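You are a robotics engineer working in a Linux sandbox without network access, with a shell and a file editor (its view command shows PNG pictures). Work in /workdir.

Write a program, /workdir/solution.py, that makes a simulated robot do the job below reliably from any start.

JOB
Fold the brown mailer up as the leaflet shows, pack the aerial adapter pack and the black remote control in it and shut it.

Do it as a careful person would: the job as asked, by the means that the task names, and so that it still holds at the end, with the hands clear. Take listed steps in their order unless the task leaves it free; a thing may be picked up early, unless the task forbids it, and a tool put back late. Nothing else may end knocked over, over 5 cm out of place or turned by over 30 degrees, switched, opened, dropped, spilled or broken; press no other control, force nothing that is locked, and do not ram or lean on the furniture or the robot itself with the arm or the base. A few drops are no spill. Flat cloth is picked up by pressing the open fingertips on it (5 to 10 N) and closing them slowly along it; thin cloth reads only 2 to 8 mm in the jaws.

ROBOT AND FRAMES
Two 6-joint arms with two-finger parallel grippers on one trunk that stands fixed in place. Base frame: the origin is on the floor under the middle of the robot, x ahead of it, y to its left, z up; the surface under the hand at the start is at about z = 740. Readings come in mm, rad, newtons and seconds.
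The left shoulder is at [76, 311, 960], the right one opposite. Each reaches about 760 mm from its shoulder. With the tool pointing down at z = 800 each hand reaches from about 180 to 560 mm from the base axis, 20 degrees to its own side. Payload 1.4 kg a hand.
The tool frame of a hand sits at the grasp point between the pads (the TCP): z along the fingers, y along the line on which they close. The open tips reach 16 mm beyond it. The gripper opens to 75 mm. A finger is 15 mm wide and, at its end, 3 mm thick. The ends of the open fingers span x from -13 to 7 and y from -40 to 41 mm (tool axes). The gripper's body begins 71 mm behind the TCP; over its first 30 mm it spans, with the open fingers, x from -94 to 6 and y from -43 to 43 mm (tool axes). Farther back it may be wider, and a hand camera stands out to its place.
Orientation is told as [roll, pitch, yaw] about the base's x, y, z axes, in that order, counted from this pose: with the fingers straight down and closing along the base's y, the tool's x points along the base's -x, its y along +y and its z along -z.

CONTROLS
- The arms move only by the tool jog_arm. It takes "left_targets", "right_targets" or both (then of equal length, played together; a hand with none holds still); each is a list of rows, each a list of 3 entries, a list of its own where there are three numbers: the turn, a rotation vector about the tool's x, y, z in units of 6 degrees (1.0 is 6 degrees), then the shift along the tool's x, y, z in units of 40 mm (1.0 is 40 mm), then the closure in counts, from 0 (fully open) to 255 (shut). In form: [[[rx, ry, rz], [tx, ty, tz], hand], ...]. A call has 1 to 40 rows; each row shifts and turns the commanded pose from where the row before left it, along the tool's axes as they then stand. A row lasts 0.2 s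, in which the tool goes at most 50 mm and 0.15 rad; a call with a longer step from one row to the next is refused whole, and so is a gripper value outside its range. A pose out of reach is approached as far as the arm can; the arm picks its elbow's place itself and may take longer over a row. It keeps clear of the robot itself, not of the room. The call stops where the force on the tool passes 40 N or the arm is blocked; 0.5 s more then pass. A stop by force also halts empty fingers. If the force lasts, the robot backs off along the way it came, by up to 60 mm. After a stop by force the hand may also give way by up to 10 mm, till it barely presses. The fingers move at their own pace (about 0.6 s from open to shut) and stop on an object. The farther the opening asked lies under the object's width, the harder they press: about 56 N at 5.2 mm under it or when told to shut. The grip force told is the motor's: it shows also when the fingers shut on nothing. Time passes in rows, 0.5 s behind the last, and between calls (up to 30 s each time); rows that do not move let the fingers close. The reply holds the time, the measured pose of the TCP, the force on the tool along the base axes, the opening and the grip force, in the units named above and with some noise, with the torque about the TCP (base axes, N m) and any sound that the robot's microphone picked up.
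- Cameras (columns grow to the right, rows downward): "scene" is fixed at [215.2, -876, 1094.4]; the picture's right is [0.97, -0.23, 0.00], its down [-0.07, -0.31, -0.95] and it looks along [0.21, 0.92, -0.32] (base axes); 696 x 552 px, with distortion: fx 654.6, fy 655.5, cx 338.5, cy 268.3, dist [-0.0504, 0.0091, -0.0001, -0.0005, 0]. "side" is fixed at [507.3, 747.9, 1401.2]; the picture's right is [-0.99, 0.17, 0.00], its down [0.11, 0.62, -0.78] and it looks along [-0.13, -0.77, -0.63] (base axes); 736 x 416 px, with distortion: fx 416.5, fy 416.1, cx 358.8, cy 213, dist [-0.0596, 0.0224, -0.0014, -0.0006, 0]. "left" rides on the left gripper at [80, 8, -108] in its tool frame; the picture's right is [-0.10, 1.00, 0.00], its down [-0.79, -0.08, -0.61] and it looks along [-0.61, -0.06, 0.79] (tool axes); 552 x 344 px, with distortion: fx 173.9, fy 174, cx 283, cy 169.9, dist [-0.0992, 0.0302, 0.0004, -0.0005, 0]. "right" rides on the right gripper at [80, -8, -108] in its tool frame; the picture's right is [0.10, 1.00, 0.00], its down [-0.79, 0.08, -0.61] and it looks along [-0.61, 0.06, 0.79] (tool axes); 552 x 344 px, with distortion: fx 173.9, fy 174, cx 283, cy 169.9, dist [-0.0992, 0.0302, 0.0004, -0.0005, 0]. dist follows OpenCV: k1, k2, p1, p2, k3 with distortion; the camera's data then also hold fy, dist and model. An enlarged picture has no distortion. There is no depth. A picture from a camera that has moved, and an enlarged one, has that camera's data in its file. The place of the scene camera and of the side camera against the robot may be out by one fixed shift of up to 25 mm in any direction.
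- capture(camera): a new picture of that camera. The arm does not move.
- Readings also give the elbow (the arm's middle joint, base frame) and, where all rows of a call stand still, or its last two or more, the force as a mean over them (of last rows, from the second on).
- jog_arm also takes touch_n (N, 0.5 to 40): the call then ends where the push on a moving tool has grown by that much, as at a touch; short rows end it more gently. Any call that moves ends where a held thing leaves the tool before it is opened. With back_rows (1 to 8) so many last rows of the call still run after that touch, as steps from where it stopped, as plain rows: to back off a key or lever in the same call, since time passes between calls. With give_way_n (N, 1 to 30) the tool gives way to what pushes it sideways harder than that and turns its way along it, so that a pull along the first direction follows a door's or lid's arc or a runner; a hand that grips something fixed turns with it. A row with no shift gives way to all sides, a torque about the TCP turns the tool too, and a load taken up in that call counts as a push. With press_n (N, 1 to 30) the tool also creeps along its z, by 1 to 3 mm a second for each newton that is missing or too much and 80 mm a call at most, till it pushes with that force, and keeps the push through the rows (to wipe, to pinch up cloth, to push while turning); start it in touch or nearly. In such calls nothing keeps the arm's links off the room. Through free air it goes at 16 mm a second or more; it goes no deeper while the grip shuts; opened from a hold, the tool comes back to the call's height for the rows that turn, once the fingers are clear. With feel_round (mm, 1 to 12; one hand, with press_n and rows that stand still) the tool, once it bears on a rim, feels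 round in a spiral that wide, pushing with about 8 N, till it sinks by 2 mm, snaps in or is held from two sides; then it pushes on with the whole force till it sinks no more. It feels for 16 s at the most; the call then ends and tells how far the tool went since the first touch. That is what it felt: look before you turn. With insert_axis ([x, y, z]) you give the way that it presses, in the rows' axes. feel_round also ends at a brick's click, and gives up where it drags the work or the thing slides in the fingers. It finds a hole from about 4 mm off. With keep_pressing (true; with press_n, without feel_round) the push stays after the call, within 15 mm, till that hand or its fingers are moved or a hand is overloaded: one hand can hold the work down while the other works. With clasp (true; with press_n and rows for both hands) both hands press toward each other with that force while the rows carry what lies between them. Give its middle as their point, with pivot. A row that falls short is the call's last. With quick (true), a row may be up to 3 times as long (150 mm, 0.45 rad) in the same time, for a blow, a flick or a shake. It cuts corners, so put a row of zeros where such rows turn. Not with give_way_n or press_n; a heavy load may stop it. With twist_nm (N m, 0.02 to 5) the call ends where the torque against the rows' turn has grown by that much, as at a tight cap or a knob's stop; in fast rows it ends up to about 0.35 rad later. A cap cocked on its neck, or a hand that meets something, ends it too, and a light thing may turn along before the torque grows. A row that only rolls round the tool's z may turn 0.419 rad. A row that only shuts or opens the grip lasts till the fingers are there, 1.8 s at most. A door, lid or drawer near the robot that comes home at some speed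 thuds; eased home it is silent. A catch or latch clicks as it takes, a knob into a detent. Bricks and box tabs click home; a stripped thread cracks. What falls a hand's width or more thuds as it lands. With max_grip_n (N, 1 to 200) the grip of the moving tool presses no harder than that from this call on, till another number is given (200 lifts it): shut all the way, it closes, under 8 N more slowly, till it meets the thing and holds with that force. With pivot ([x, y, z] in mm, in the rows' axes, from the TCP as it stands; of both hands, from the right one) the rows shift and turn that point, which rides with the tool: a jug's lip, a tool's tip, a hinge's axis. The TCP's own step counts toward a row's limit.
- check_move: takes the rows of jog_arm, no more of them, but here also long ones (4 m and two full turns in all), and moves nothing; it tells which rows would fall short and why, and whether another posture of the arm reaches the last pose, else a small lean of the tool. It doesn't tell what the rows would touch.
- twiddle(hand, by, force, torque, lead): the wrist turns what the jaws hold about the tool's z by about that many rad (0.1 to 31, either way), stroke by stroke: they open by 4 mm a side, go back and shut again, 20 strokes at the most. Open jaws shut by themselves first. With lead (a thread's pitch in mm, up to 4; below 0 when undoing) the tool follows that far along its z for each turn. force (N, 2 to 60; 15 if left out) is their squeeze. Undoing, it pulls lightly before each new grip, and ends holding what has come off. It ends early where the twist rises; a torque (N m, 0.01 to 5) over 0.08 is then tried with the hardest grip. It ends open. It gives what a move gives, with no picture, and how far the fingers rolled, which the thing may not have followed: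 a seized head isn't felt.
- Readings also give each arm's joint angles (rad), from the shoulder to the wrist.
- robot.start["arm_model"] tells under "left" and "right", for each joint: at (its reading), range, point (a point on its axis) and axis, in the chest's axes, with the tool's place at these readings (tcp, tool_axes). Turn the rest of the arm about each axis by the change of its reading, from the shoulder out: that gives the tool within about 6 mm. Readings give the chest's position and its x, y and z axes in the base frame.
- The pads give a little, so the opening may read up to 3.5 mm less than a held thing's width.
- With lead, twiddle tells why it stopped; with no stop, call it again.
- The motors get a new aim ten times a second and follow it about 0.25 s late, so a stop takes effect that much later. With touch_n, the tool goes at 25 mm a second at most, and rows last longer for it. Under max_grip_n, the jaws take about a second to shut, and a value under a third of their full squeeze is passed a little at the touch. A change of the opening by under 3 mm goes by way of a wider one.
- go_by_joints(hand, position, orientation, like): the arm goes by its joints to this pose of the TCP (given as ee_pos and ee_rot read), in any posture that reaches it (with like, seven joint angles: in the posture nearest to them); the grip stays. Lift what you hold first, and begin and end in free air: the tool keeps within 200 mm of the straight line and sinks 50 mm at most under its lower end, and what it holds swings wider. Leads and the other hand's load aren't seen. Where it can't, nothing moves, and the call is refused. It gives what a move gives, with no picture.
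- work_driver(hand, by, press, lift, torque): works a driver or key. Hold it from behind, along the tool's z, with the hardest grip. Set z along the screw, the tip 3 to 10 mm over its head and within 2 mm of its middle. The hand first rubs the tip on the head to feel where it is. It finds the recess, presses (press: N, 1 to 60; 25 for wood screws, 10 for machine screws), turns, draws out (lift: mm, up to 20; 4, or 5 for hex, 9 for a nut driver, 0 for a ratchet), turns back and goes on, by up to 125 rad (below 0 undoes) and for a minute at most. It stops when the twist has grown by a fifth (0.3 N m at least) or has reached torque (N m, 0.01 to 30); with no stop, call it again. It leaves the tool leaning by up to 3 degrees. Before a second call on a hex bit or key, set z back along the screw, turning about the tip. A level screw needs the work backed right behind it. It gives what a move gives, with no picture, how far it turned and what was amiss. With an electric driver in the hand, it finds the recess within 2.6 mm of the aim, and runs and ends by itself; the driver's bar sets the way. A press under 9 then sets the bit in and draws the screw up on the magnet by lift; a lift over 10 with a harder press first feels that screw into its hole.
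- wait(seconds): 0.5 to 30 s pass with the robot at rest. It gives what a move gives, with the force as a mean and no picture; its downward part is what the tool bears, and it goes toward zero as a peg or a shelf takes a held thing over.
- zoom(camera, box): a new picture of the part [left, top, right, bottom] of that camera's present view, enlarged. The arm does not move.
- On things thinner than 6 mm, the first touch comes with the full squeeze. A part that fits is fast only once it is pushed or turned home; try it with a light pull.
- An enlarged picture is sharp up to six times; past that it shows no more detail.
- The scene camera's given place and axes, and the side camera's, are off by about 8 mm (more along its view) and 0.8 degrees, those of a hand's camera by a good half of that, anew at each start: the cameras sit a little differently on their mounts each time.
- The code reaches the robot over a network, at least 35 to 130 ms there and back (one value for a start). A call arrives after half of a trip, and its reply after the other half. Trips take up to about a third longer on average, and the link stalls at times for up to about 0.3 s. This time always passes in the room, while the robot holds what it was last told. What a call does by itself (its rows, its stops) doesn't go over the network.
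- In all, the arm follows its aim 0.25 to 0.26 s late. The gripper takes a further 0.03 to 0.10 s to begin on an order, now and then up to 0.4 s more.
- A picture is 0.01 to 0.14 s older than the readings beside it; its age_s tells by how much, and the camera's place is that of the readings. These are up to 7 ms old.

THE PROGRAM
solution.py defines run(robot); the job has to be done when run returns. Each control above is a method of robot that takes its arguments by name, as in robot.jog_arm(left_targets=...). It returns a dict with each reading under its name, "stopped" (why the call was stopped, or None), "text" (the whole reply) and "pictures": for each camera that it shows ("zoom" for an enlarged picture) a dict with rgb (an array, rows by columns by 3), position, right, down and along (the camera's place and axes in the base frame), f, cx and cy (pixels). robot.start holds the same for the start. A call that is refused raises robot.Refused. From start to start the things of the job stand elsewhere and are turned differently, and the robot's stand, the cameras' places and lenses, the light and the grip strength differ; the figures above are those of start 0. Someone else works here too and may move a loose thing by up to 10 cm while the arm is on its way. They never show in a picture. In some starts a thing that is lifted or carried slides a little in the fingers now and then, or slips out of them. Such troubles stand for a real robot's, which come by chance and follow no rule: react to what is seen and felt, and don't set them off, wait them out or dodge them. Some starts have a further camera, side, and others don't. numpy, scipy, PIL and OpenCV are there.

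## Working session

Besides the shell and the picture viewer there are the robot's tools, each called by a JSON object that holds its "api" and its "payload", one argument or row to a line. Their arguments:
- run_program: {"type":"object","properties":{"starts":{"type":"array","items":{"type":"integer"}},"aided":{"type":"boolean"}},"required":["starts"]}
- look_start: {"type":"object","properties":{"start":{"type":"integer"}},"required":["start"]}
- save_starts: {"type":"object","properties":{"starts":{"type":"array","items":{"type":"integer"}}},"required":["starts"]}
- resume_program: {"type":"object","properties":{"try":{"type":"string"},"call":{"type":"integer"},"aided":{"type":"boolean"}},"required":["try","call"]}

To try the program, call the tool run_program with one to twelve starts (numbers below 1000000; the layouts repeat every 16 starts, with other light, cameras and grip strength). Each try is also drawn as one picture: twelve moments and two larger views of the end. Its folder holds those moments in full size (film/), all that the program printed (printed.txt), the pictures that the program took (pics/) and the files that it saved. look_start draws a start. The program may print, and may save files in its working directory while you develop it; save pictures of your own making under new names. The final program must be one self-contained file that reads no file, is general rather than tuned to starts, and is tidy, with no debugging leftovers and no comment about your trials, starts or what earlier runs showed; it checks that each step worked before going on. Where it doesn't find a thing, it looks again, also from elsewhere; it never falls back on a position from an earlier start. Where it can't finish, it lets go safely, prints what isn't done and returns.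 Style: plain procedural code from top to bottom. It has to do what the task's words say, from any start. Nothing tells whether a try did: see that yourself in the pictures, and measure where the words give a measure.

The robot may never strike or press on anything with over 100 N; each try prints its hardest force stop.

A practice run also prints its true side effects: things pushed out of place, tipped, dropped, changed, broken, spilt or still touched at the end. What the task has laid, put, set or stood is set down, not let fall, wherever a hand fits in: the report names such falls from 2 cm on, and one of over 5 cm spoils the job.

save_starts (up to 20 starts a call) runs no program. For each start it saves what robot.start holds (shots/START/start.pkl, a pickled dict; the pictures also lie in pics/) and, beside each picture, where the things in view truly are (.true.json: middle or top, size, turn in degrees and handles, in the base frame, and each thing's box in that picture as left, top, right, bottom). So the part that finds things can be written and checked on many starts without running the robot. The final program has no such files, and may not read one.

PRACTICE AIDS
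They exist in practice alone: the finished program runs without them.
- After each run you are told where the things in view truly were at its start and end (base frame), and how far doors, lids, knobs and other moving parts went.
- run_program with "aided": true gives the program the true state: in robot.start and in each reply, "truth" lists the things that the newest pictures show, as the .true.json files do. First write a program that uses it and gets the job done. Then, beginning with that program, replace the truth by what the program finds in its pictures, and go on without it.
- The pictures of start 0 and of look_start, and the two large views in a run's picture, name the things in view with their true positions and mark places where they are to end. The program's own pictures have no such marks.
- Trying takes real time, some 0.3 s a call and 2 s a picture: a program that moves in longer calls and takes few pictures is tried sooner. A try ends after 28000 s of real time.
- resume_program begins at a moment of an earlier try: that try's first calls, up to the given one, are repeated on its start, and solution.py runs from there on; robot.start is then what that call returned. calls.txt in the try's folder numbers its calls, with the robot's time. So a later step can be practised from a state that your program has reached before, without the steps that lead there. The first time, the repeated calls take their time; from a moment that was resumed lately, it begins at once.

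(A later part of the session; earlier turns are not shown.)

{"api": "run_program", "payload": {
  "starts": [17,18,19,21,23,24,27,28],
  "aided": true
}}

```text
start 17: the program ran to its end; ended at 172 s after 76 calls; force stops 0; side effects: kit box is still touched; kit box front is still touched; picture: runs/078_start17/film.png
truly, at the start (base frame, mm): brown mailer middle [410.0, -27.0, 741.0], turned -64.0 degrees; aerial adapter pack middle [354.0, -286.0, 750.0], turned -69.0 degrees; brown mailer inside top [413.0, -25.0, 743.0], turned -64.0 degrees; black remote control middle [441.0, 231.0, 749.0], turned 148.0 degrees; brown mailer right front ear middle [381.0, -168.0, 741.0], turned to -0.0 degrees (shut 90.0, open 0.0); brown mailer front wall middle [330.0, -64.0, 741.0], turned to 0.0 degrees (shut 90.0, open 0.0); brown mailer right outer wall middle [463.0, -139.0, 741.0], turned to -0.0 degrees (shut 90.0, open 0.0); brown mailer right wall top middle [478.0, -171.0, 741.0], turned to 0.0 degrees (shut 90.0, open 0.0); brown mailer right inner wall middle [493.0, -202.0, 741.0], turned to 0.0 degrees (shut 90.0, open 0.0); brown mailer right back ear middle [537.0, -93.0, 741.0], turned to 0.0 degrees (shut 90.0, open 0.0); brown mailer back wall middle [489.0, 11.0, 741.0], turned to -0.0 degrees (shut 90.0, open 0.0); brown mailer left front ear middle [282.0, 40.0, 741.0], turned to -0.0 degrees (shut 90.0, open 0.0); brown mailer left outer wall middle [356.0, 86.0, 741.0], turned to -0.0 degrees (shut 90.0, open 0.0); brown mailer right lid wing middle [613.0, -46.0, 741.0], turned to 0.0 degrees (shut 90.0, open 0.0); brown mailer left wall top middle [341.0, 118.0, 741.0], turned to 0.0 degrees (shut 90.0, open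 0.0); brown mailer left back ear middle [438.0, 115.0, 741.0], turned to 0.0 degrees (shut 90.0, open 0.0)
truly, at the end (base frame, mm): brown mailer middle [409.0, -78.0, 745.0], turned 1.0 degrees; aerial adapter pack middle [402.0, -423.0, 750.0], turned 0.0 degrees; brown mailer inside top [409.0, -74.0, 746.0], turned 1.0 degrees; black remote control middle [400.0, 424.0, 749.0], turned 90.0 degrees; brown mailer front wall middle [410.0, -165.0, 755.0], turned to 7.4 degrees (shut 90.0, open 0.0); brown mailer left back ear middle [293.0, 5.0, 753.0], turned to 0.3 degrees (shut 90.0, open 0.0); brown mailer right front ear middle [525.0, -163.0, 755.0], turned to 0.5 degrees (shut 90.0, open 0.0); brown mailer left outer wall middle [284.0, -79.0, 746.0], turned to 1.5 degrees (shut 90.0, open 0.0); brown mailer back wall middle [408.0, 8.0, 754.0], turned to 27.2 degrees (shut 90.0, open 0.0); brown mailer left lid wing middle [303.0, 28.0, 821.0], turned to -4.4 degrees (shut 90.0, open 0.0); brown mailer left wall top middle [249.0, -79.0, 747.0], turned to -0.1 degrees (shut 90.0, open 0.0); brown mailer lid middle [408.0, 28.0, 821.0], turned to 75.9 degrees (shut 90.0, open 0.0); brown mailer left inner wall middle [215.0, -79.0, 747.0], turned to -0.0 degrees (shut 90.0, open 0.0); brown mailer left front ear middle [295.0, -165.0, 755.0], turned to 0.9 degrees (shut 90.0, open 0.0); brown mailer right outer wall middle [534.0, -77.0, 745.0], turned to 0.1 degrees (shut 90.0, open 0.0); brown mailer right wall top middle [569.0, -76.0, 745.0], turned to -0.0 degrees (shut 90.0, open 0.0)
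truly, parts that move: brown mailer right front ear turns from 90 (shut) to 0 (open) degrees: -0 at the start, -0 to 0.5 on the way, 0.5 at the end; brown mailer front wall turns from 90 (shut) to 0 (open) degrees: 0 at the start, 0 to 8.1 on the way, 7.4 at the end; brown mailer right outer wall turns from 90 (shut) to 0 (open) degrees: -0 at the start, -0 to 0.1 on the way, 0.1 at the end; brown mailer right wall top turns from 90 (shut) to 0 (open) degrees: 0 at the start, -0.1 to 0 on the way, -0 at the end; brown mailer right inner wall turns from 90 (shut) to 0 (open) degrees: 0 at the start, 0 to 0 on the way, -0 at the end; brown mailer right back ear turns from 90 (shut) to 0 (open) degrees: 0 at the start, 0 to 0.3 on the way, 0.3 at the end; brown mailer back wall turns from 90 (shut) to 0 (open) degrees: -0 at the start, -0 to 58.5 on the way, 27.2 at the end; brown mailer left front ear turns from 90 (shut) to 0 (open) degrees: -0 at the start, -0 to 1 on the way, 0.9 at the end

start 18: the program ran to its end; ended at 174 s after 78 calls; force stops 0; side effects: kit box is still touched; kit box front is still touched; picture: runs/078_start18/film.png
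truly, at the start (base frame, mm): brown mailer middle [319.0, 28.0, 741.0], turned -71.0 degrees; aerial adapter pack middle [335.0, -336.0, 750.0], turned -42.0 degrees; brown mailer inside top [323.0, 29.0, 743.0], turned -71.0 degrees; black remote control middle [403.0, 321.0, 749.0], turned -102.0 degrees; brown mailer right front ear middle [276.0, -110.0, 741.0], turned to -0.0 degrees (shut 90.0, open 0.0); brown mailer front wall middle [237.0, -1.0, 741.0], turned to 0.0 degrees (shut 90.0, open 0.0); brown mailer right outer wall middle [361.0, -90.0, 741.0], turned to -0.0 degrees (shut 90.0, open 0.0); brown mailer right wall top middle [372.0, -123.0, 741.0], turned to 0.0 degrees (shut 90.0, open 0.0); brown mailer right inner wall middle [384.0, -156.0, 741.0], turned to 0.0 degrees (shut 90.0, open 0.0); brown mailer right back ear middle [439.0, -52.0, 741.0], turned to 0.0 degrees (shut 90.0, open 0.0); brown mailer back wall middle [403.0, 57.0, 741.0], turned to -0.0 degrees (shut 90.0, open 0.0); brown mailer left front ear middle [200.0, 107.0, 741.0], turned to -0.0 degrees (shut 90.0, open 0.0); brown mailer left outer wall middle [278.0, 146.0, 741.0], turned to -0.0 degrees (shut 90.0, open 0.0); brown mailer left inner wall middle [255.0, 211.0, 741.0], turned to 0.0 degrees (shut 90.0, open 0.0); brown mailer left wall top middle [267.0, 178.0, 741.0], turned to 0.0 degrees (shut 90.0, open 0.0); brown mailer right lid wing middle [519.0, -14.0, 741.0], turned to 0.0 degrees (shut 90.0, open 0.0)
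truly, at the end (base frame, mm): brown mailer middle [391.0, -74.0, 741.0], turned -2.0 degrees; aerial adapter pack middle [402.0, -429.0, 750.0], turned 0.0 degrees; brown mailer inside top [392.0, -70.0, 743.0], turned -2.0 degrees; black remote control middle [399.0, 421.0, 749.0], turned -89.0 degrees; brown mailer right front ear middle [489.0, -115.0, 774.0], turned to -68.7 degrees (shut 90.0, open 0.0); brown mailer front wall middle [391.0, -102.0, 753.0], turned to 157.8 degrees (shut 90.0, open 0.0); brown mailer left front ear middle [292.0, -108.0, 775.0], turned to -69.6 degrees (shut 90.0, open 0.0); brown mailer back wall middle [393.0, -15.0, 773.0], turned to 84.6 degrees (shut 90.0, open 0.0); brown mailer left outer wall middle [267.0, -70.0, 741.0], turned to 0.0 degrees (shut 90.0, open 0.0); brown mailer left back ear middle [283.0, 2.0, 770.0], turned to -32.9 degrees (shut 90.0, open 0.0); brown mailer right outer wall middle [516.0, -78.0, 742.0], turned to 0.0 degrees (shut 90.0, open 0.0); brown mailer left wall top middle [232.0, -69.0, 742.0], turned to -0.0 degrees (shut 90.0, open 0.0); brown mailer right wall top middle [551.0, -80.0, 742.0], turned to 0.8 degrees (shut 90.0, open 0.0); brown mailer right back ear middle [505.0, -5.0, 770.0], turned to -33.8 degrees (shut 90.0, open 0.0); brown mailer lid middle [394.0, -5.0, 859.0], turned to -2.2 degrees (shut 90.0, open 0.0); brown mailer left lid wing middle [289.0, -2.0, 859.0], turned to 1.0 degrees (shut 90.0, open 0.0)
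truly, parts that move: brown mailer right front ear turns from 90 (shut) to 0 (open) degrees: -0 at the start, -68.7 to 0.4 on the way, -68.7 at the end; brown mailer front wall turns from 90 (shut) to 0 (open) degrees: 0 at the start, 0 to 159.9 on the way, 157.8 at the end; brown mailer right outer wall turns from 90 (shut) to 0 (open) degrees: -0 at the start, -0 to -0 on the way, 0 at the end; brown mailer right wall top turns from 90 (shut) to 0 (open) degrees: 0 at the start, 0 to 0.9 on the way, 0.8 at the end; brown mailer right inner wall turns from 90 (shut) to 0 (open) degrees: 0 at the start, 0 to 0.1 on the way, 0.1 at the end; brown mailer right back ear turns from 90 (shut) to 0 (open) degrees: 0 at the start, -76.9 to 0.3 on the way, -33.8 at the end; brown mailer back wall turns from 90 (shut) to 0 (open) degrees: -0 at the start, -0 to 160.8 on the way, 84.6 at the end; brown mailer left front ear turns from 90 (shut) to 0 (open) degrees: -0 at the start, -74 to 0.4 on the way, -69.6 at the end

start 19: the program ran to its end; ended at 146 s after 68 calls; force stops 0; side effects: kit box is still touched; kit box front is still touched; picture: runs/078_start19/film.png
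truly, at the start (base frame, mm): brown mailer middle [461.0, -92.0, 741.0], turned 106.0 degrees; aerial adapter pack middle [422.0, -440.0, 750.0], turned -89.0 degrees; brown mailer inside top [458.0, -93.0, 743.0], turned 106.0 degrees; black remote control middle [381.0, 302.0, 749.0], turned -77.0 degrees; brown mailer left lid wing middle [322.0, -241.0, 741.0], turned to 0.0 degrees (shut 90.0, open 0.0); brown mailer lid middle [294.0, -140.0, 741.0], turned to -0.0 degrees (shut 90.0, open 0.0); brown mailer left back ear middle [410.0, -226.0, 741.0], turned to 0.0 degrees (shut 90.0, open 0.0); brown mailer back wall middle [377.0, -116.0, 741.0], turned to -0.0 degrees (shut 90.0, open 0.0); brown mailer tuck flap middle [214.0, -163.0, 741.0], turned to -0.0 degrees (shut 90.0, open 0.0); brown mailer left outer wall middle [496.0, -212.0, 741.0], turned to -0.0 degrees (shut 90.0, open 0.0); brown mailer right lid wing middle [264.0, -39.0, 741.0], turned to 0.0 degrees (shut 90.0, open 0.0); brown mailer left wall top middle [505.0, -246.0, 741.0], turned to 0.0 degrees (shut 90.0, open 0.0); brown mailer right back ear middle [346.0, -5.0, 741.0], turned to 0.0 degrees (shut 90.0, open 0.0); brown mailer left inner wall middle [515.0, -278.0, 741.0], turned to 0.0 degrees (shut 90.0, open 0.0); brown mailer left front ear middle [576.0, -179.0, 741.0], turned to -0.0 degrees (shut 90.0, open 0.0); brown mailer right outer wall middle [427.0, 28.0, 741.0], turned to -0.0 degrees (shut 90.0, open 0.0)
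truly, at the end (base frame, mm): brown mailer middle [364.0, 68.0, 741.0], turned -178.0 degrees; aerial adapter pack middle [422.0, -440.0, 750.0], turned -89.0 degrees; brown mailer inside top [364.0, 64.0, 743.0], turned -178.0 degrees; black remote control middle [407.0, 433.0, 749.0], turned -90.0 degrees; brown mailer front wall middle [363.0, 103.0, 764.0], turned to 135.0 degrees (shut 90.0, open 0.0); brown mailer left front ear middle [478.0, 107.0, 763.0], turned to -1.2 degrees (shut 90.0, open 0.0); brown mailer back wall middle [366.0, 7.0, 773.0], turned to 82.1 degrees (shut 90.0, open 0.0); brown mailer right outer wall middle [239.0, 65.0, 742.0], turned to 0.2 degrees (shut 90.0, open 0.0); brown mailer right back ear middle [255.0, -8.0, 770.0], turned to -31.8 degrees (shut 90.0, open 0.0); brown mailer right front ear middle [248.0, 101.0, 763.0], turned to -1.2 degrees (shut 90.0, open 0.0); brown mailer left outer wall middle [489.0, 72.0, 741.0], turned to 0.0 degrees (shut 90.0, open 0.0); brown mailer right wall top middle [204.0, 64.0, 742.0], turned to -0.2 degrees (shut 90.0, open 0.0); brown mailer left wall top middle [524.0, 73.0, 742.0], turned to 0.0 degrees (shut 90.0, open 0.0); brown mailer lid middle [366.0, -9.0, 857.0], turned to -5.2 degrees (shut 90.0, open 0.0); brown mailer right lid wing middle [261.0, -12.0, 858.0], turned to 1.0 degrees (shut 90.0, open 0.0); brown mailer left back ear middle [477.0, -3.0, 769.0], turned to -33.2 degrees (shut 90.0, open 0.0)
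truly, parts that move: brown mailer left lid wing turns from 90 (shut) to 0 (open) degrees: 0 at the start, 0 to 0.3 on the way, 0.2 at the end; brown mailer lid turns from 90 (shut) to 0 (open) degrees: -0 at the start, -22.8 to 31.4 on the way, -5.2 at the end; brown mailer left back ear turns from 90 (shut) to 0 (open) degrees: 0 at the start, -77 to 0.3 on the way, -33.2 at the end; brown mailer back wall turns from 90 (shut) to 0 (open) degrees: -0 at the start, -0 to 160.8 on the way, 82.1 at the end; brown mailer tuck flap turns from 90 (shut) to 0 (open) degrees: -0 at the start, -0 to 0.6 on the way, 0.6 at the end; brown mailer left outer wall turns from 90 (shut) to 0 (open) degrees: -0 at the start, -0 to 0.1 on the way, 0 at the end; brown mailer right lid wing turns from 90 (shut) to 0 (open) degrees: 0 at the start, 0 to 5 on the way, 1 at the end; brown mailer left wall top turns from 90 (shut) to 0 (open) degrees: 0 at the start, 0 to 0 on the way, 0 at the end

start 21: the program ran to its end; ended at 152 s after 67 calls; force stops 0; side effects: none; picture: runs/078_start21/film.png
truly, at the start (base frame, mm): brown mailer middle [462.0, -77.0, 741.0], turned 151.0 degrees; aerial adapter pack middle [400.0, -526.0, 750.0], turned 163.0 degrees; brown mailer inside top [460.0, -81.0, 743.0], turned 151.0 degrees; black remote control middle [489.0, 159.0, 749.0], turned 107.0 degrees; brown mailer tuck flap middle [336.0, -301.0, 741.0], turned to -0.0 degrees (shut 90.0, open 0.0); brown mailer right lid wing middle [285.0, -178.0, 741.0], turned to 0.0 degrees (shut 90.0, open 0.0); brown mailer lid middle [377.0, -229.0, 741.0], turned to -0.0 degrees (shut 90.0, open 0.0); brown mailer back wall middle [419.0, -154.0, 741.0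], turned to -0.0 degrees (shut 90.0, open 0.0); brown mailer right back ear middle [320.0, -96.0, 741.0], turned to 0.0 degrees (shut 90.0, open 0.0); brown mailer left lid wing middle [468.0, -281.0, 741.0], turned to 0.0 degrees (shut 90.0, open 0.0); brown mailer left back ear middle [520.0, -209.0, 741.0], turned to 0.0 degrees (shut 90.0, open 0.0); brown mailer right outer wall middle [353.0, -16.0, 741.0], turned to -0.0 degrees (shut 90.0, open 0.0); brown mailer right wall top middle [323.0, 1.0, 741.0], turned to 0.0 degrees (shut 90.0, open 0.0); brown mailer right inner wall middle [293.0, 18.0, 741.0], turned to 0.0 degrees (shut 90.0, open 0.0); brown mailer left outer wall middle [571.0, -139.0, 741.0], turned to -0.0 degrees (shut 90.0, open 0.0); brown mailer left wall top middle [602.0, -156.0, 741.0], turned to 0.0 degrees (shut 90.0, open 0.0)
truly, at the end (base frame, mm): brown mailer middle [386.0, 73.0, 741.0], turned -177.0 degrees; aerial adapter pack middle [400.0, -526.0, 750.0], turned 163.0 degrees; brown mailer inside top [386.0, 69.0, 743.0], turned -177.0 degrees; black remote control middle [400.0, 427.0, 749.0], turned 90.0 degrees; brown mailer tuck flap middle [391.0, -17.0, 939.0], turned to 0.7 degrees (shut 90.0, open 0.0); brown mailer left front ear middle [492.0, 150.0, 772.0], turned to -35.0 degrees (shut 90.0, open 0.0); brown mailer front wall middle [383.0, 129.0, 773.0], turned to 90.0 degrees (shut 90.0, open 0.0); brown mailer lid middle [390.0, -2.0, 858.0], turned to -2.3 degrees (shut 90.0, open 0.0); brown mailer right lid wing middle [285.0, -8.0, 858.0], turned to 0.9 degrees (shut 90.0, open 0.0); brown mailer left lid wing middle [495.0, 3.0, 858.0], turned to 0.1 degrees (shut 90.0, open 0.0); brown mailer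 right front ear middle [272.0, 139.0, 772.0], turned to -37.5 degrees (shut 90.0, open 0.0); brown mailer left outer wall middle [511.0, 80.0, 742.0], turned to 0.1 degrees (shut 90.0, open 0.0); brown mailer left wall top middle [546.0, 82.0, 742.0], turned to -0.0 degrees (shut 90.0, open 0.0); brown mailer back wall middle [389.0, 12.0, 773.0], turned to 81.8 degrees (shut 90.0, open 0.0); brown mailer left inner wall middle [580.0, 84.0, 742.0], turned to -0.1 degrees (shut 90.0, open 0.0); brown mailer right back ear middle [279.0, -7.0, 769.0], turned to -32.2 degrees (shut 90.0, open 0.0)
truly, parts that move: brown mailer tuck flap turns from 90 (shut) to 0 (open) degrees: -0 at the start, -0 to 0.8 on the way, 0.7 at the end; brown mailer right lid wing turns from 90 (shut) to 0 (open) degrees: 0 at the start, 0 to 7.5 on the way, 0.9 at the end; brown mailer lid turns from 90 (shut) to 0 (open) degrees: -0 at the start, -11.8 to 34.7 on the way, -2.3 at the end; brown mailer back wall turns from 90 (shut) to 0 (open) degrees: -0 at the start, -0 to 153.4 on the way, 81.8 at the end; brown mailer right back ear turns from 90 (shut) to 0 (open) degrees: 0 at the start, -57 to 0.7 on the way, -32.2 at the end; brown mailer left lid wing turns from 90 (shut) to 0 (open) degrees: 0 at the start, 0 to 0.1 on the way, 0.1 at the end; brown mailer left back ear turns from 90 (shut) to 0 (open) degrees: 0 at the start, -57 to 0.3 on the way, -34.5 at the end; brown mailer right outer wall turns from 90 (shut) to 0 (open) degrees: -0 at the start, -0 to 0.7 on the way, 0 at the end

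start 23: the program ran to its end; ended at 585 s after 253 calls; force stops 0; side effects: none; picture: runs/078_start23/film.png
truly, at the start (base frame, mm): brown mailer middle [383.0, 13.0, 741.0], turned -144.0 degrees; aerial adapter pack middle [301.0, -244.0, 750.0], turned -54.0 degrees; brown mailer inside top [386.0, 10.0, 743.0], turned -144.0 degrees; black remote control middle [293.0, 221.0, 749.0], turned -148.0 degrees; brown mailer right back ear middle [340.0, -124.0, 741.0], turned to 0.0 degrees (shut 90.0, open 0.0); brown mailer front wall middle [332.0, 85.0, 741.0], turned to 0.0 degrees (shut 90.0, open 0.0); brown mailer right outer wall middle [281.0, -59.0, 741.0], turned to -0.0 degrees (shut 90.0, open 0.0); brown mailer right wall top middle [253.0, -80.0, 741.0], turned to 0.0 degrees (shut 90.0, open 0.0); brown mailer right inner wall middle [225.0, -99.0, 741.0], turned to 0.0 degrees (shut 90.0, open 0.0); brown mailer right lid wing middle [399.0, -190.0, 741.0], turned to 0.0 degrees (shut 90.0, open 0.0); brown mailer left front ear middle [426.0, 151.0, 741.0], turned to -0.0 degrees (shut 90.0, open 0.0); brown mailer right front ear middle [239.0, 17.0, 741.0], turned to -0.0 degrees (shut 90.0, open 0.0); brown mailer back wall middle [434.0, -58.0, 741.0], turned to -0.0 degrees (shut 90.0, open 0.0); brown mailer lid middle [485.0, -129.0, 741.0], turned to -0.0 degrees (shut 90.0, open 0.0); brown mailer left outer wall middle [485.0, 86.0, 741.0], turned to -0.0 degrees (shut 90.0, open 0.0); brown mailer left wall top middle [513.0, 106.0, 741.0], turned to 0.0 degrees (shut 90.0, open 0.0)
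truly, at the end (base frame, mm): brown mailer middle [437.0, 52.0, 741.0], turned -85.0 degrees; aerial adapter pack middle [442.0, 24.0, 753.0], turned 5.0 degrees; brown mailer inside top [441.0, 52.0, 743.0], turned -85.0 degrees; black remote control middle [442.0, 89.0, 752.0], turned -89.0 degrees; brown mailer left wall top middle [430.0, 142.0, 805.0], turned to 89.2 degrees (shut 90.0, open 0.0); brown mailer left front ear middle [399.0, 139.0, 772.0], turned to 89.5 degrees (shut 90.0, open 0.0); brown mailer left outer wall middle [430.0, 145.0, 773.0], turned to 89.6 degrees (shut 90.0, open 0.0); brown mailer left inner wall middle [430.0, 138.0, 774.0], turned to 90.1 degrees (shut 90.0, open 0.0); brown mailer left lid wing middle [433.0, 129.0, 780.0], turned to 103.3 degrees (shut 90.0, open 0.0); brown mailer left back ear middle [461.0, 144.0, 772.0], turned to 89.5 degrees (shut 90.0, open 0.0); brown mailer lid middle [439.0, 52.0, 802.0], turned to 92.4 degrees (shut 90.0, open 0.0); brown mailer right wall top middle [445.0, -38.0, 805.0], turned to 89.6 degrees (shut 90.0, open 0.0); brown mailer front wall middle [381.0, 47.0, 773.0], turned to 89.6 degrees (shut 90.0, open 0.0); brown mailer tuck flap middle [384.0, 48.0, 772.0], turned to 87.1 degrees (shut 90.0, open 0.0); brown mailer right front ear middle [413.0, -40.0, 772.0], turned to 89.5 degrees (shut 90.0, open 0.0); brown mailer right outer wall middle [445.0, -41.0, 773.0], turned to 89.6 degrees (shut 90.0, open 0.0)
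truly, parts that move: brown mailer right back ear turns from 90 (shut) to 0 (open) degrees: 0 at the start, -76.3 to 172 on the way, 89.5 at the end; brown mailer front wall turns from 90 (shut) to 0 (open) degrees: 0 at the start, 0 to 160.2 on the way, 89.6 at the end; brown mailer right outer wall turns from 90 (shut) to 0 (open) degrees: -0 at the start, -0 to 90.4 on the way, 89.6 at the end; brown mailer right wall top turns from 90 (shut) to 0 (open) degrees: 0 at the start, 0 to 90.3 on the way, 89.6 at the end; brown mailer right inner wall turns from 90 (shut) to 0 (open) degrees: 0 at the start, 0 to 111.5 on the way, 89.7 at the end; brown mailer right lid wing turns from 90 (shut) to 0 (open) degrees: 0 at the start, 0 to 172 on the way, 103.2 at the end; brown mailer left front ear turns from 90 (shut) to 0 (open) degrees: -0 at the start, -71.1 to 172 on the way, 89.5 at the end; brown mailer right front ear turns from 90 (shut) to 0 (open) degrees: -0 at the start, -75.1 to 172 on the way, 89.5 at the end

start 24: the program ran to its end; ended at 148 s after 68 calls; force stops 0; side effects: kit box is still touched; kit box front is still touched; picture: runs/078_start24/film.png
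truly, at the start (base frame, mm): brown mailer middle [386.0, -33.0, 741.0], turned 15.0 degrees; aerial adapter pack middle [444.0, -325.0, 750.0], turned -4.0 degrees; brown mailer inside top [385.0, -30.0, 743.0], turned 15.0 degrees; black remote control middle [373.0, 340.0, 749.0], turned -91.0 degrees; brown mailer lid middle [340.0, 135.0, 741.0], turned to -0.0 degrees (shut 90.0, open 0.0); brown mailer left lid wing middle [238.0, 107.0, 741.0], turned to 0.0 degrees (shut 90.0, open 0.0); brown mailer tuck flap middle [318.0, 215.0, 741.0], turned to -0.0 degrees (shut 90.0, open 0.0); brown mailer back wall middle [363.0, 52.0, 741.0], turned to -0.0 degrees (shut 90.0, open 0.0); brown mailer left back ear middle [252.0, 20.0, 741.0], turned to 0.0 degrees (shut 90.0, open 0.0); brown mailer right lid wing middle [441.0, 163.0, 741.0], turned to 0.0 degrees (shut 90.0, open 0.0); brown mailer right back ear middle [474.0, 81.0, 741.0], turned to 0.0 degrees (shut 90.0, open 0.0); brown mailer left outer wall middle [265.0, -66.0, 741.0], turned to -0.0 degrees (shut 90.0, open 0.0); brown mailer left wall top middle [232.0, -76.0, 741.0], turned to 0.0 degrees (shut 90.0, open 0.0); brown mailer right outer wall middle [506.0, 0.0, 741.0], turned to -0.0 degrees (shut 90.0, open 0.0); brown mailer left inner wall middle [199.0, -85.0, 741.0], turned to 0.0 degrees (shut 90.0, open 0.0); brown mailer right wall top middle [540.0, 9.0, 741.0], turned to 0.0 degrees (shut 90.0, open 0.0)
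truly, at the end (base frame, mm): brown mailer middle [402.0, -89.0, 744.0], turned -2.0 degrees; aerial adapter pack middle [401.0, -426.0, 750.0], turned 0.0 degrees; brown mailer inside top [402.0, -85.0, 745.0], turned -2.0 degrees; black remote control middle [403.0, 423.0, 749.0], turned -88.0 degrees; brown mailer left back ear middle [291.0, -11.0, 768.0], turned to -16.4 degrees (shut 90.0, open 0.0); brown mailer front wall middle [398.0, -176.0, 748.0], turned to 0.9 degrees (shut 90.0, open 0.0); brown mailer left outer wall middle [277.0, -84.0, 744.0], turned to 0.6 degrees (shut 90.0, open 0.0); brown mailer back wall middle [404.0, -22.0, 772.0], turned to 72.8 degrees (shut 90.0, open 0.0); brown mailer right front ear middle [513.0, -180.0, 748.0], turned to 0.3 degrees (shut 90.0, open 0.0); brown mailer left wall top middle [242.0, -82.0, 744.0], turned to 0.0 degrees (shut 90.0, open 0.0); brown mailer left lid wing middle [300.0, 11.0, 853.0], turned to 1.0 degrees (shut 90.0, open 0.0); brown mailer lid middle [405.0, 7.0, 853.0], turned to -0.5 degrees (shut 90.0, open 0.0); brown mailer left front ear middle [283.0, -171.0, 748.0], turned to 0.4 degrees (shut 90.0, open 0.0); brown mailer left inner wall middle [208.0, -81.0, 745.0], turned to -0.0 degrees (shut 90.0, open 0.0); brown mailer right outer wall middle [527.0, -94.0, 744.0], turned to 0.0 degrees (shut 90.0, open 0.0); brown mailer right wall top middle [561.0, -95.0, 744.0], turned to -0.0 degrees (shut 90.0, open 0.0)
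truly, parts that move: brown mailer lid turns from 90 (shut) to 0 (open) degrees: -0 at the start, -0.9 to 33.1 on the way, -0.5 at the end; brown mailer left lid wing turns from 90 (shut) to 0 (open) degrees: 0 at the start, 0 to 5.1 on the way, 1 at the end; brown mailer tuck flap turns from 90 (shut) to 0 (open) degrees: -0 at the start, -0 to 0.7 on the way, 0.7 at the end; brown mailer back wall turns from 90 (shut) to 0 (open) degrees: -0 at the start, -0 to 144.4 on the way, 72.8 at the end; brown mailer left back ear turns from 90 (shut) to 0 (open) degrees: 0 at the start, -25.5 to 0.2 on the way, -16.4 at the end; brown mailer right lid wing turns from 90 (shut) to 0 (open) degrees: 0 at the start, 0 to 0.1 on the way, 0.1 at the end; brown mailer right back ear turns from 90 (shut) to 0 (open) degrees: 0 at the start, -25.6 to 0.1 on the way, -19.7 at the end; brown mailer left outer wall turns from 90 (shut) to 0 (open) degrees: -0 at the start, -0 to 0.6 on the way, 0.6 at the end

start 27: the program ran to its end; ended at 618 s after 275 calls; force stops 0; side effects: none; picture: runs/078_start27/film.png
truly, at the start (base frame, mm): brown mailer middle [510.0, 5.0, 741.0], turned 68.0 degrees; aerial adapter pack middle [588.0, -366.0, 750.0], turned 134.0 degrees; brown mailer inside top [506.0, 7.0, 743.0], turned 68.0 degrees; black remote control middle [426.0, 299.0, 749.0], turned -35.0 degrees; brown mailer right lid wing middle [386.0, 168.0, 741.0], turned to 0.0 degrees (shut 90.0, open 0.0); brown mailer left inner wall middle [438.0, -175.0, 741.0], turned to 0.0 degrees (shut 90.0, open 0.0); brown mailer tuck flap middle [271.0, 100.0, 741.0], turned to -0.0 degrees (shut 90.0, open 0.0)
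truly, at the end (base frame, mm): brown mailer middle [436.0, 31.0, 741.0], turned -86.0 degrees; aerial adapter pack middle [442.0, 5.0, 753.0], turned -175.0 degrees; brown mailer inside top [440.0, 31.0, 743.0], turned -86.0 degrees; black remote control middle [439.0, 65.0, 752.0], turned -87.0 degrees; brown mailer left wall top middle [430.0, 121.0, 805.0], turned to 90.0 degrees (shut 90.0, open 0.0); brown mailer left front ear middle [397.0, 118.0, 772.0], turned to 89.5 degrees (shut 90.0, open 0.0); brown mailer left outer wall middle [429.0, 124.0, 773.0], turned to 89.5 degrees (shut 90.0, open 0.0); brown mailer left inner wall middle [430.0, 117.0, 774.0], turned to 89.4 degrees (shut 90.0, open 0.0); brown mailer left lid wing middle [434.0, 107.0, 780.0], turned to 103.3 degrees (shut 90.0, open 0.0); brown mailer left back ear middle [462.0, 123.0, 772.0], turned to 89.5 degrees (shut 90.0, open 0.0); brown mailer right wall top middle [443.0, -59.0, 805.0], turned to 90.1 degrees (shut 90.0, open 0.0); brown mailer right front ear middle [411.0, -62.0, 772.0], turned to 89.5 degrees (shut 90.0, open 0.0); brown mailer right outer wall middle [444.0, -63.0, 773.0], turned to 89.5 degrees (shut 90.0, open 0.0); brown mailer lid middle [440.0, 31.0, 802.0], turned to 93.8 degrees (shut 90.0, open 0.0); brown mailer right inner wall middle [443.0, -56.0, 774.0], turned to 89.2 degrees (shut 90.0, open 0.0); brown mailer right lid wing middle [446.0, -46.0, 780.0], turned to 103.1 degrees (shut 90.0, open 0.0)
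truly, parts that move: brown mailer right lid wing turns from 90 (shut) to 0 (open) degrees: 0 at the start, 0 to 172 on the way, 103.1 at the end; brown mailer left inner wall turns from 90 (shut) to 0 (open) degrees: 0 at the start, 0 to 110.9 on the way, 89.4 at the end; brown mailer tuck flap turns from 90 (shut) to 0 (open) degrees: -0 at the start, -0 to 115.2 on the way, 85.4 at the end; brown mailer left wall top turns from 90 (shut) to 0 (open) degrees: 0 at the start, 0 to 91.7 on the way, 90 at the end; brown mailer right back ear turns from 90 (shut) to 0 (open) degrees: 0 at the start, -59.3 to 172 on the way, 89.5 at the end; brown mailer lid turns from 90 (shut) to 0 (open) degrees: -0 at the start, -15.5 to 93.9 on the way, 93.8 at the end; brown mailer left outer wall turns from 90 (shut) to 0 (open) degrees: -0 at the start, -0 to 90 on the way, 89.5 at the end; brown mailer left back ear turns from 90 (shut) to 0 (open) degrees: 0 at the start, -59.3 to 171.9 on the way, 89.5 at the end

start 28: the program ran to its end; ended at 578 s after 254 calls; force stops 0; side effects: none; picture: runs/078_start28/film.png
truly, at the start (base frame, mm): brown mailer middle [396.0, -84.0, 741.0], turned -135.0 degrees; aerial adapter pack middle [425.0, -437.0, 750.0], turned 87.0 degrees; brown mailer inside top [399.0, -87.0, 743.0], turned -135.0 degrees; black remote control middle [555.0, 219.0, 749.0], turned 101.0 degrees; brown mailer right outer wall middle [309.0, -173.0, 741.0], turned to -0.0 degrees (shut 90.0, open 0.0); brown mailer right back ear middle [377.0, -227.0, 741.0], turned to 0.0 degrees (shut 90.0, open 0.0); brown mailer right wall top middle [284.0, -198.0, 741.0], turned to 0.0 degrees (shut 90.0, open 0.0); brown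 mailer right inner wall middle [260.0, -223.0, 741.0], turned to 0.0 degrees (shut 90.0, open 0.0); brown mailer right front ear middle [254.0, -105.0, 741.0], turned to -0.0 degrees (shut 90.0, open 0.0); brown mailer back wall middle [459.0, -146.0, 741.0], turned to -0.0 degrees (shut 90.0, open 0.0); brown mailer right lid wing middle [447.0, -282.0, 741.0], turned to 0.0 degrees (shut 90.0, open 0.0); brown mailer front wall middle [334.0, -23.0, 741.0], turned to 0.0 degrees (shut 90.0, open 0.0); brown mailer lid middle [521.0, -207.0, 741.0], turned to -0.0 degrees (shut 90.0, open 0.0); brown mailer left back ear middle [539.0, -63.0, 741.0], turned to 0.0 degrees (shut 90.0, open 0.0); brown mailer left outer wall middle [484.0, 5.0, 741.0], turned to -0.0 degrees (shut 90.0, open 0.0); brown mailer tuck flap middle [580.0, -265.0, 741.0], turned to -0.0 degrees (shut 90.0, open 0.0)
truly, at the end (base frame, mm): brown mailer middle [446.0, 40.0, 741.0], turned -87.0 degrees; aerial adapter pack middle [444.0, 7.0, 753.0], turned -176.0 degrees; brown mailer inside top [450.0, 40.0, 743.0], turned -87.0 degrees; brown mailer left wall top middle [441.0, 130.0, 805.0], turned to 89.3 degrees (shut 90.0, open 0.0); brown mailer left front ear middle [409.0, 128.0, 772.0], turned to 89.5 degrees (shut 90.0, open 0.0); brown mailer left outer wall middle [440.0, 133.0, 773.0], turned to 89.6 degrees (shut 90.0, open 0.0); brown mailer left inner wall middle [441.0, 126.0, 774.0], turned to 90.0 degrees (shut 90.0, open 0.0); brown mailer left lid wing middle [443.0, 116.0, 780.0], turned to 103.3 degrees (shut 90.0, open 0.0); brown mailer left back ear middle [472.0, 131.0, 771.0], turned to 89.5 degrees (shut 90.0, open 0.0); brown mailer right wall top middle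 [452.0, -50.0, 805.0], turned to 88.6 degrees (shut 90.0, open 0.0); brown mailer right front ear middle [420.0, -52.0, 772.0], turned to 89.5 degrees (shut 90.0, open 0.0); brown mailer lid middle [447.0, 40.0, 802.0], turned to 91.6 degrees (shut 90.0, open 0.0); brown mailer right outer wall middle [452.0, -54.0, 773.0], turned to 89.6 degrees (shut 90.0, open 0.0); brown mailer right inner wall middle [451.0, -47.0, 774.0], turned to 90.7 degrees (shut 90.0, open 0.0); brown mailer right lid wing middle [452.0, -37.0, 780.0], turned to 103.2 degrees (shut 90.0, open 0.0); brown mailer front wall middle [389.0, 36.0, 773.0], turned to 89.0 degrees (shut 90.0, open 0.0)
truly, parts that move: brown mailer right outer wall turns from 90 (shut) to 0 (open) degrees: -0 at the start, -0 to 90.4 on the way, 89.6 at the end; brown mailer right back ear turns from 90 (shut) to 0 (open) degrees: 0 at the start, -75.2 to 172 on the way, 89.5 at the end; brown mailer right wall top turns from 90 (shut) to 0 (open) degrees: 0 at the start, 0 to 89.9 on the way, 88.6 at the end; brown mailer right inner wall turns from 90 (shut) to 0 (open) degrees: 0 at the start, 0 to 111.1 on the way, 90.7 at the end; brown mailer right front ear turns from 90 (shut) to 0 (open) degrees: -0 at the start, -73.4 to 172 on the way, 89.5 at the end; brown mailer back wall turns from 90 (shut) to 0 (open) degrees: -0 at the start, -0 to 160.3 on the way, 90.8 at the end; brown mailer right lid wing turns from 90 (shut) to 0 (open) degrees: 0 at the start, 0 to 172 on the way, 103.2 at the end; brown mailer front wall turns from 90 (shut) to 0 (open) degrees: 0 at the start, 0 to 159.7 on the way, 89 at the end
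```

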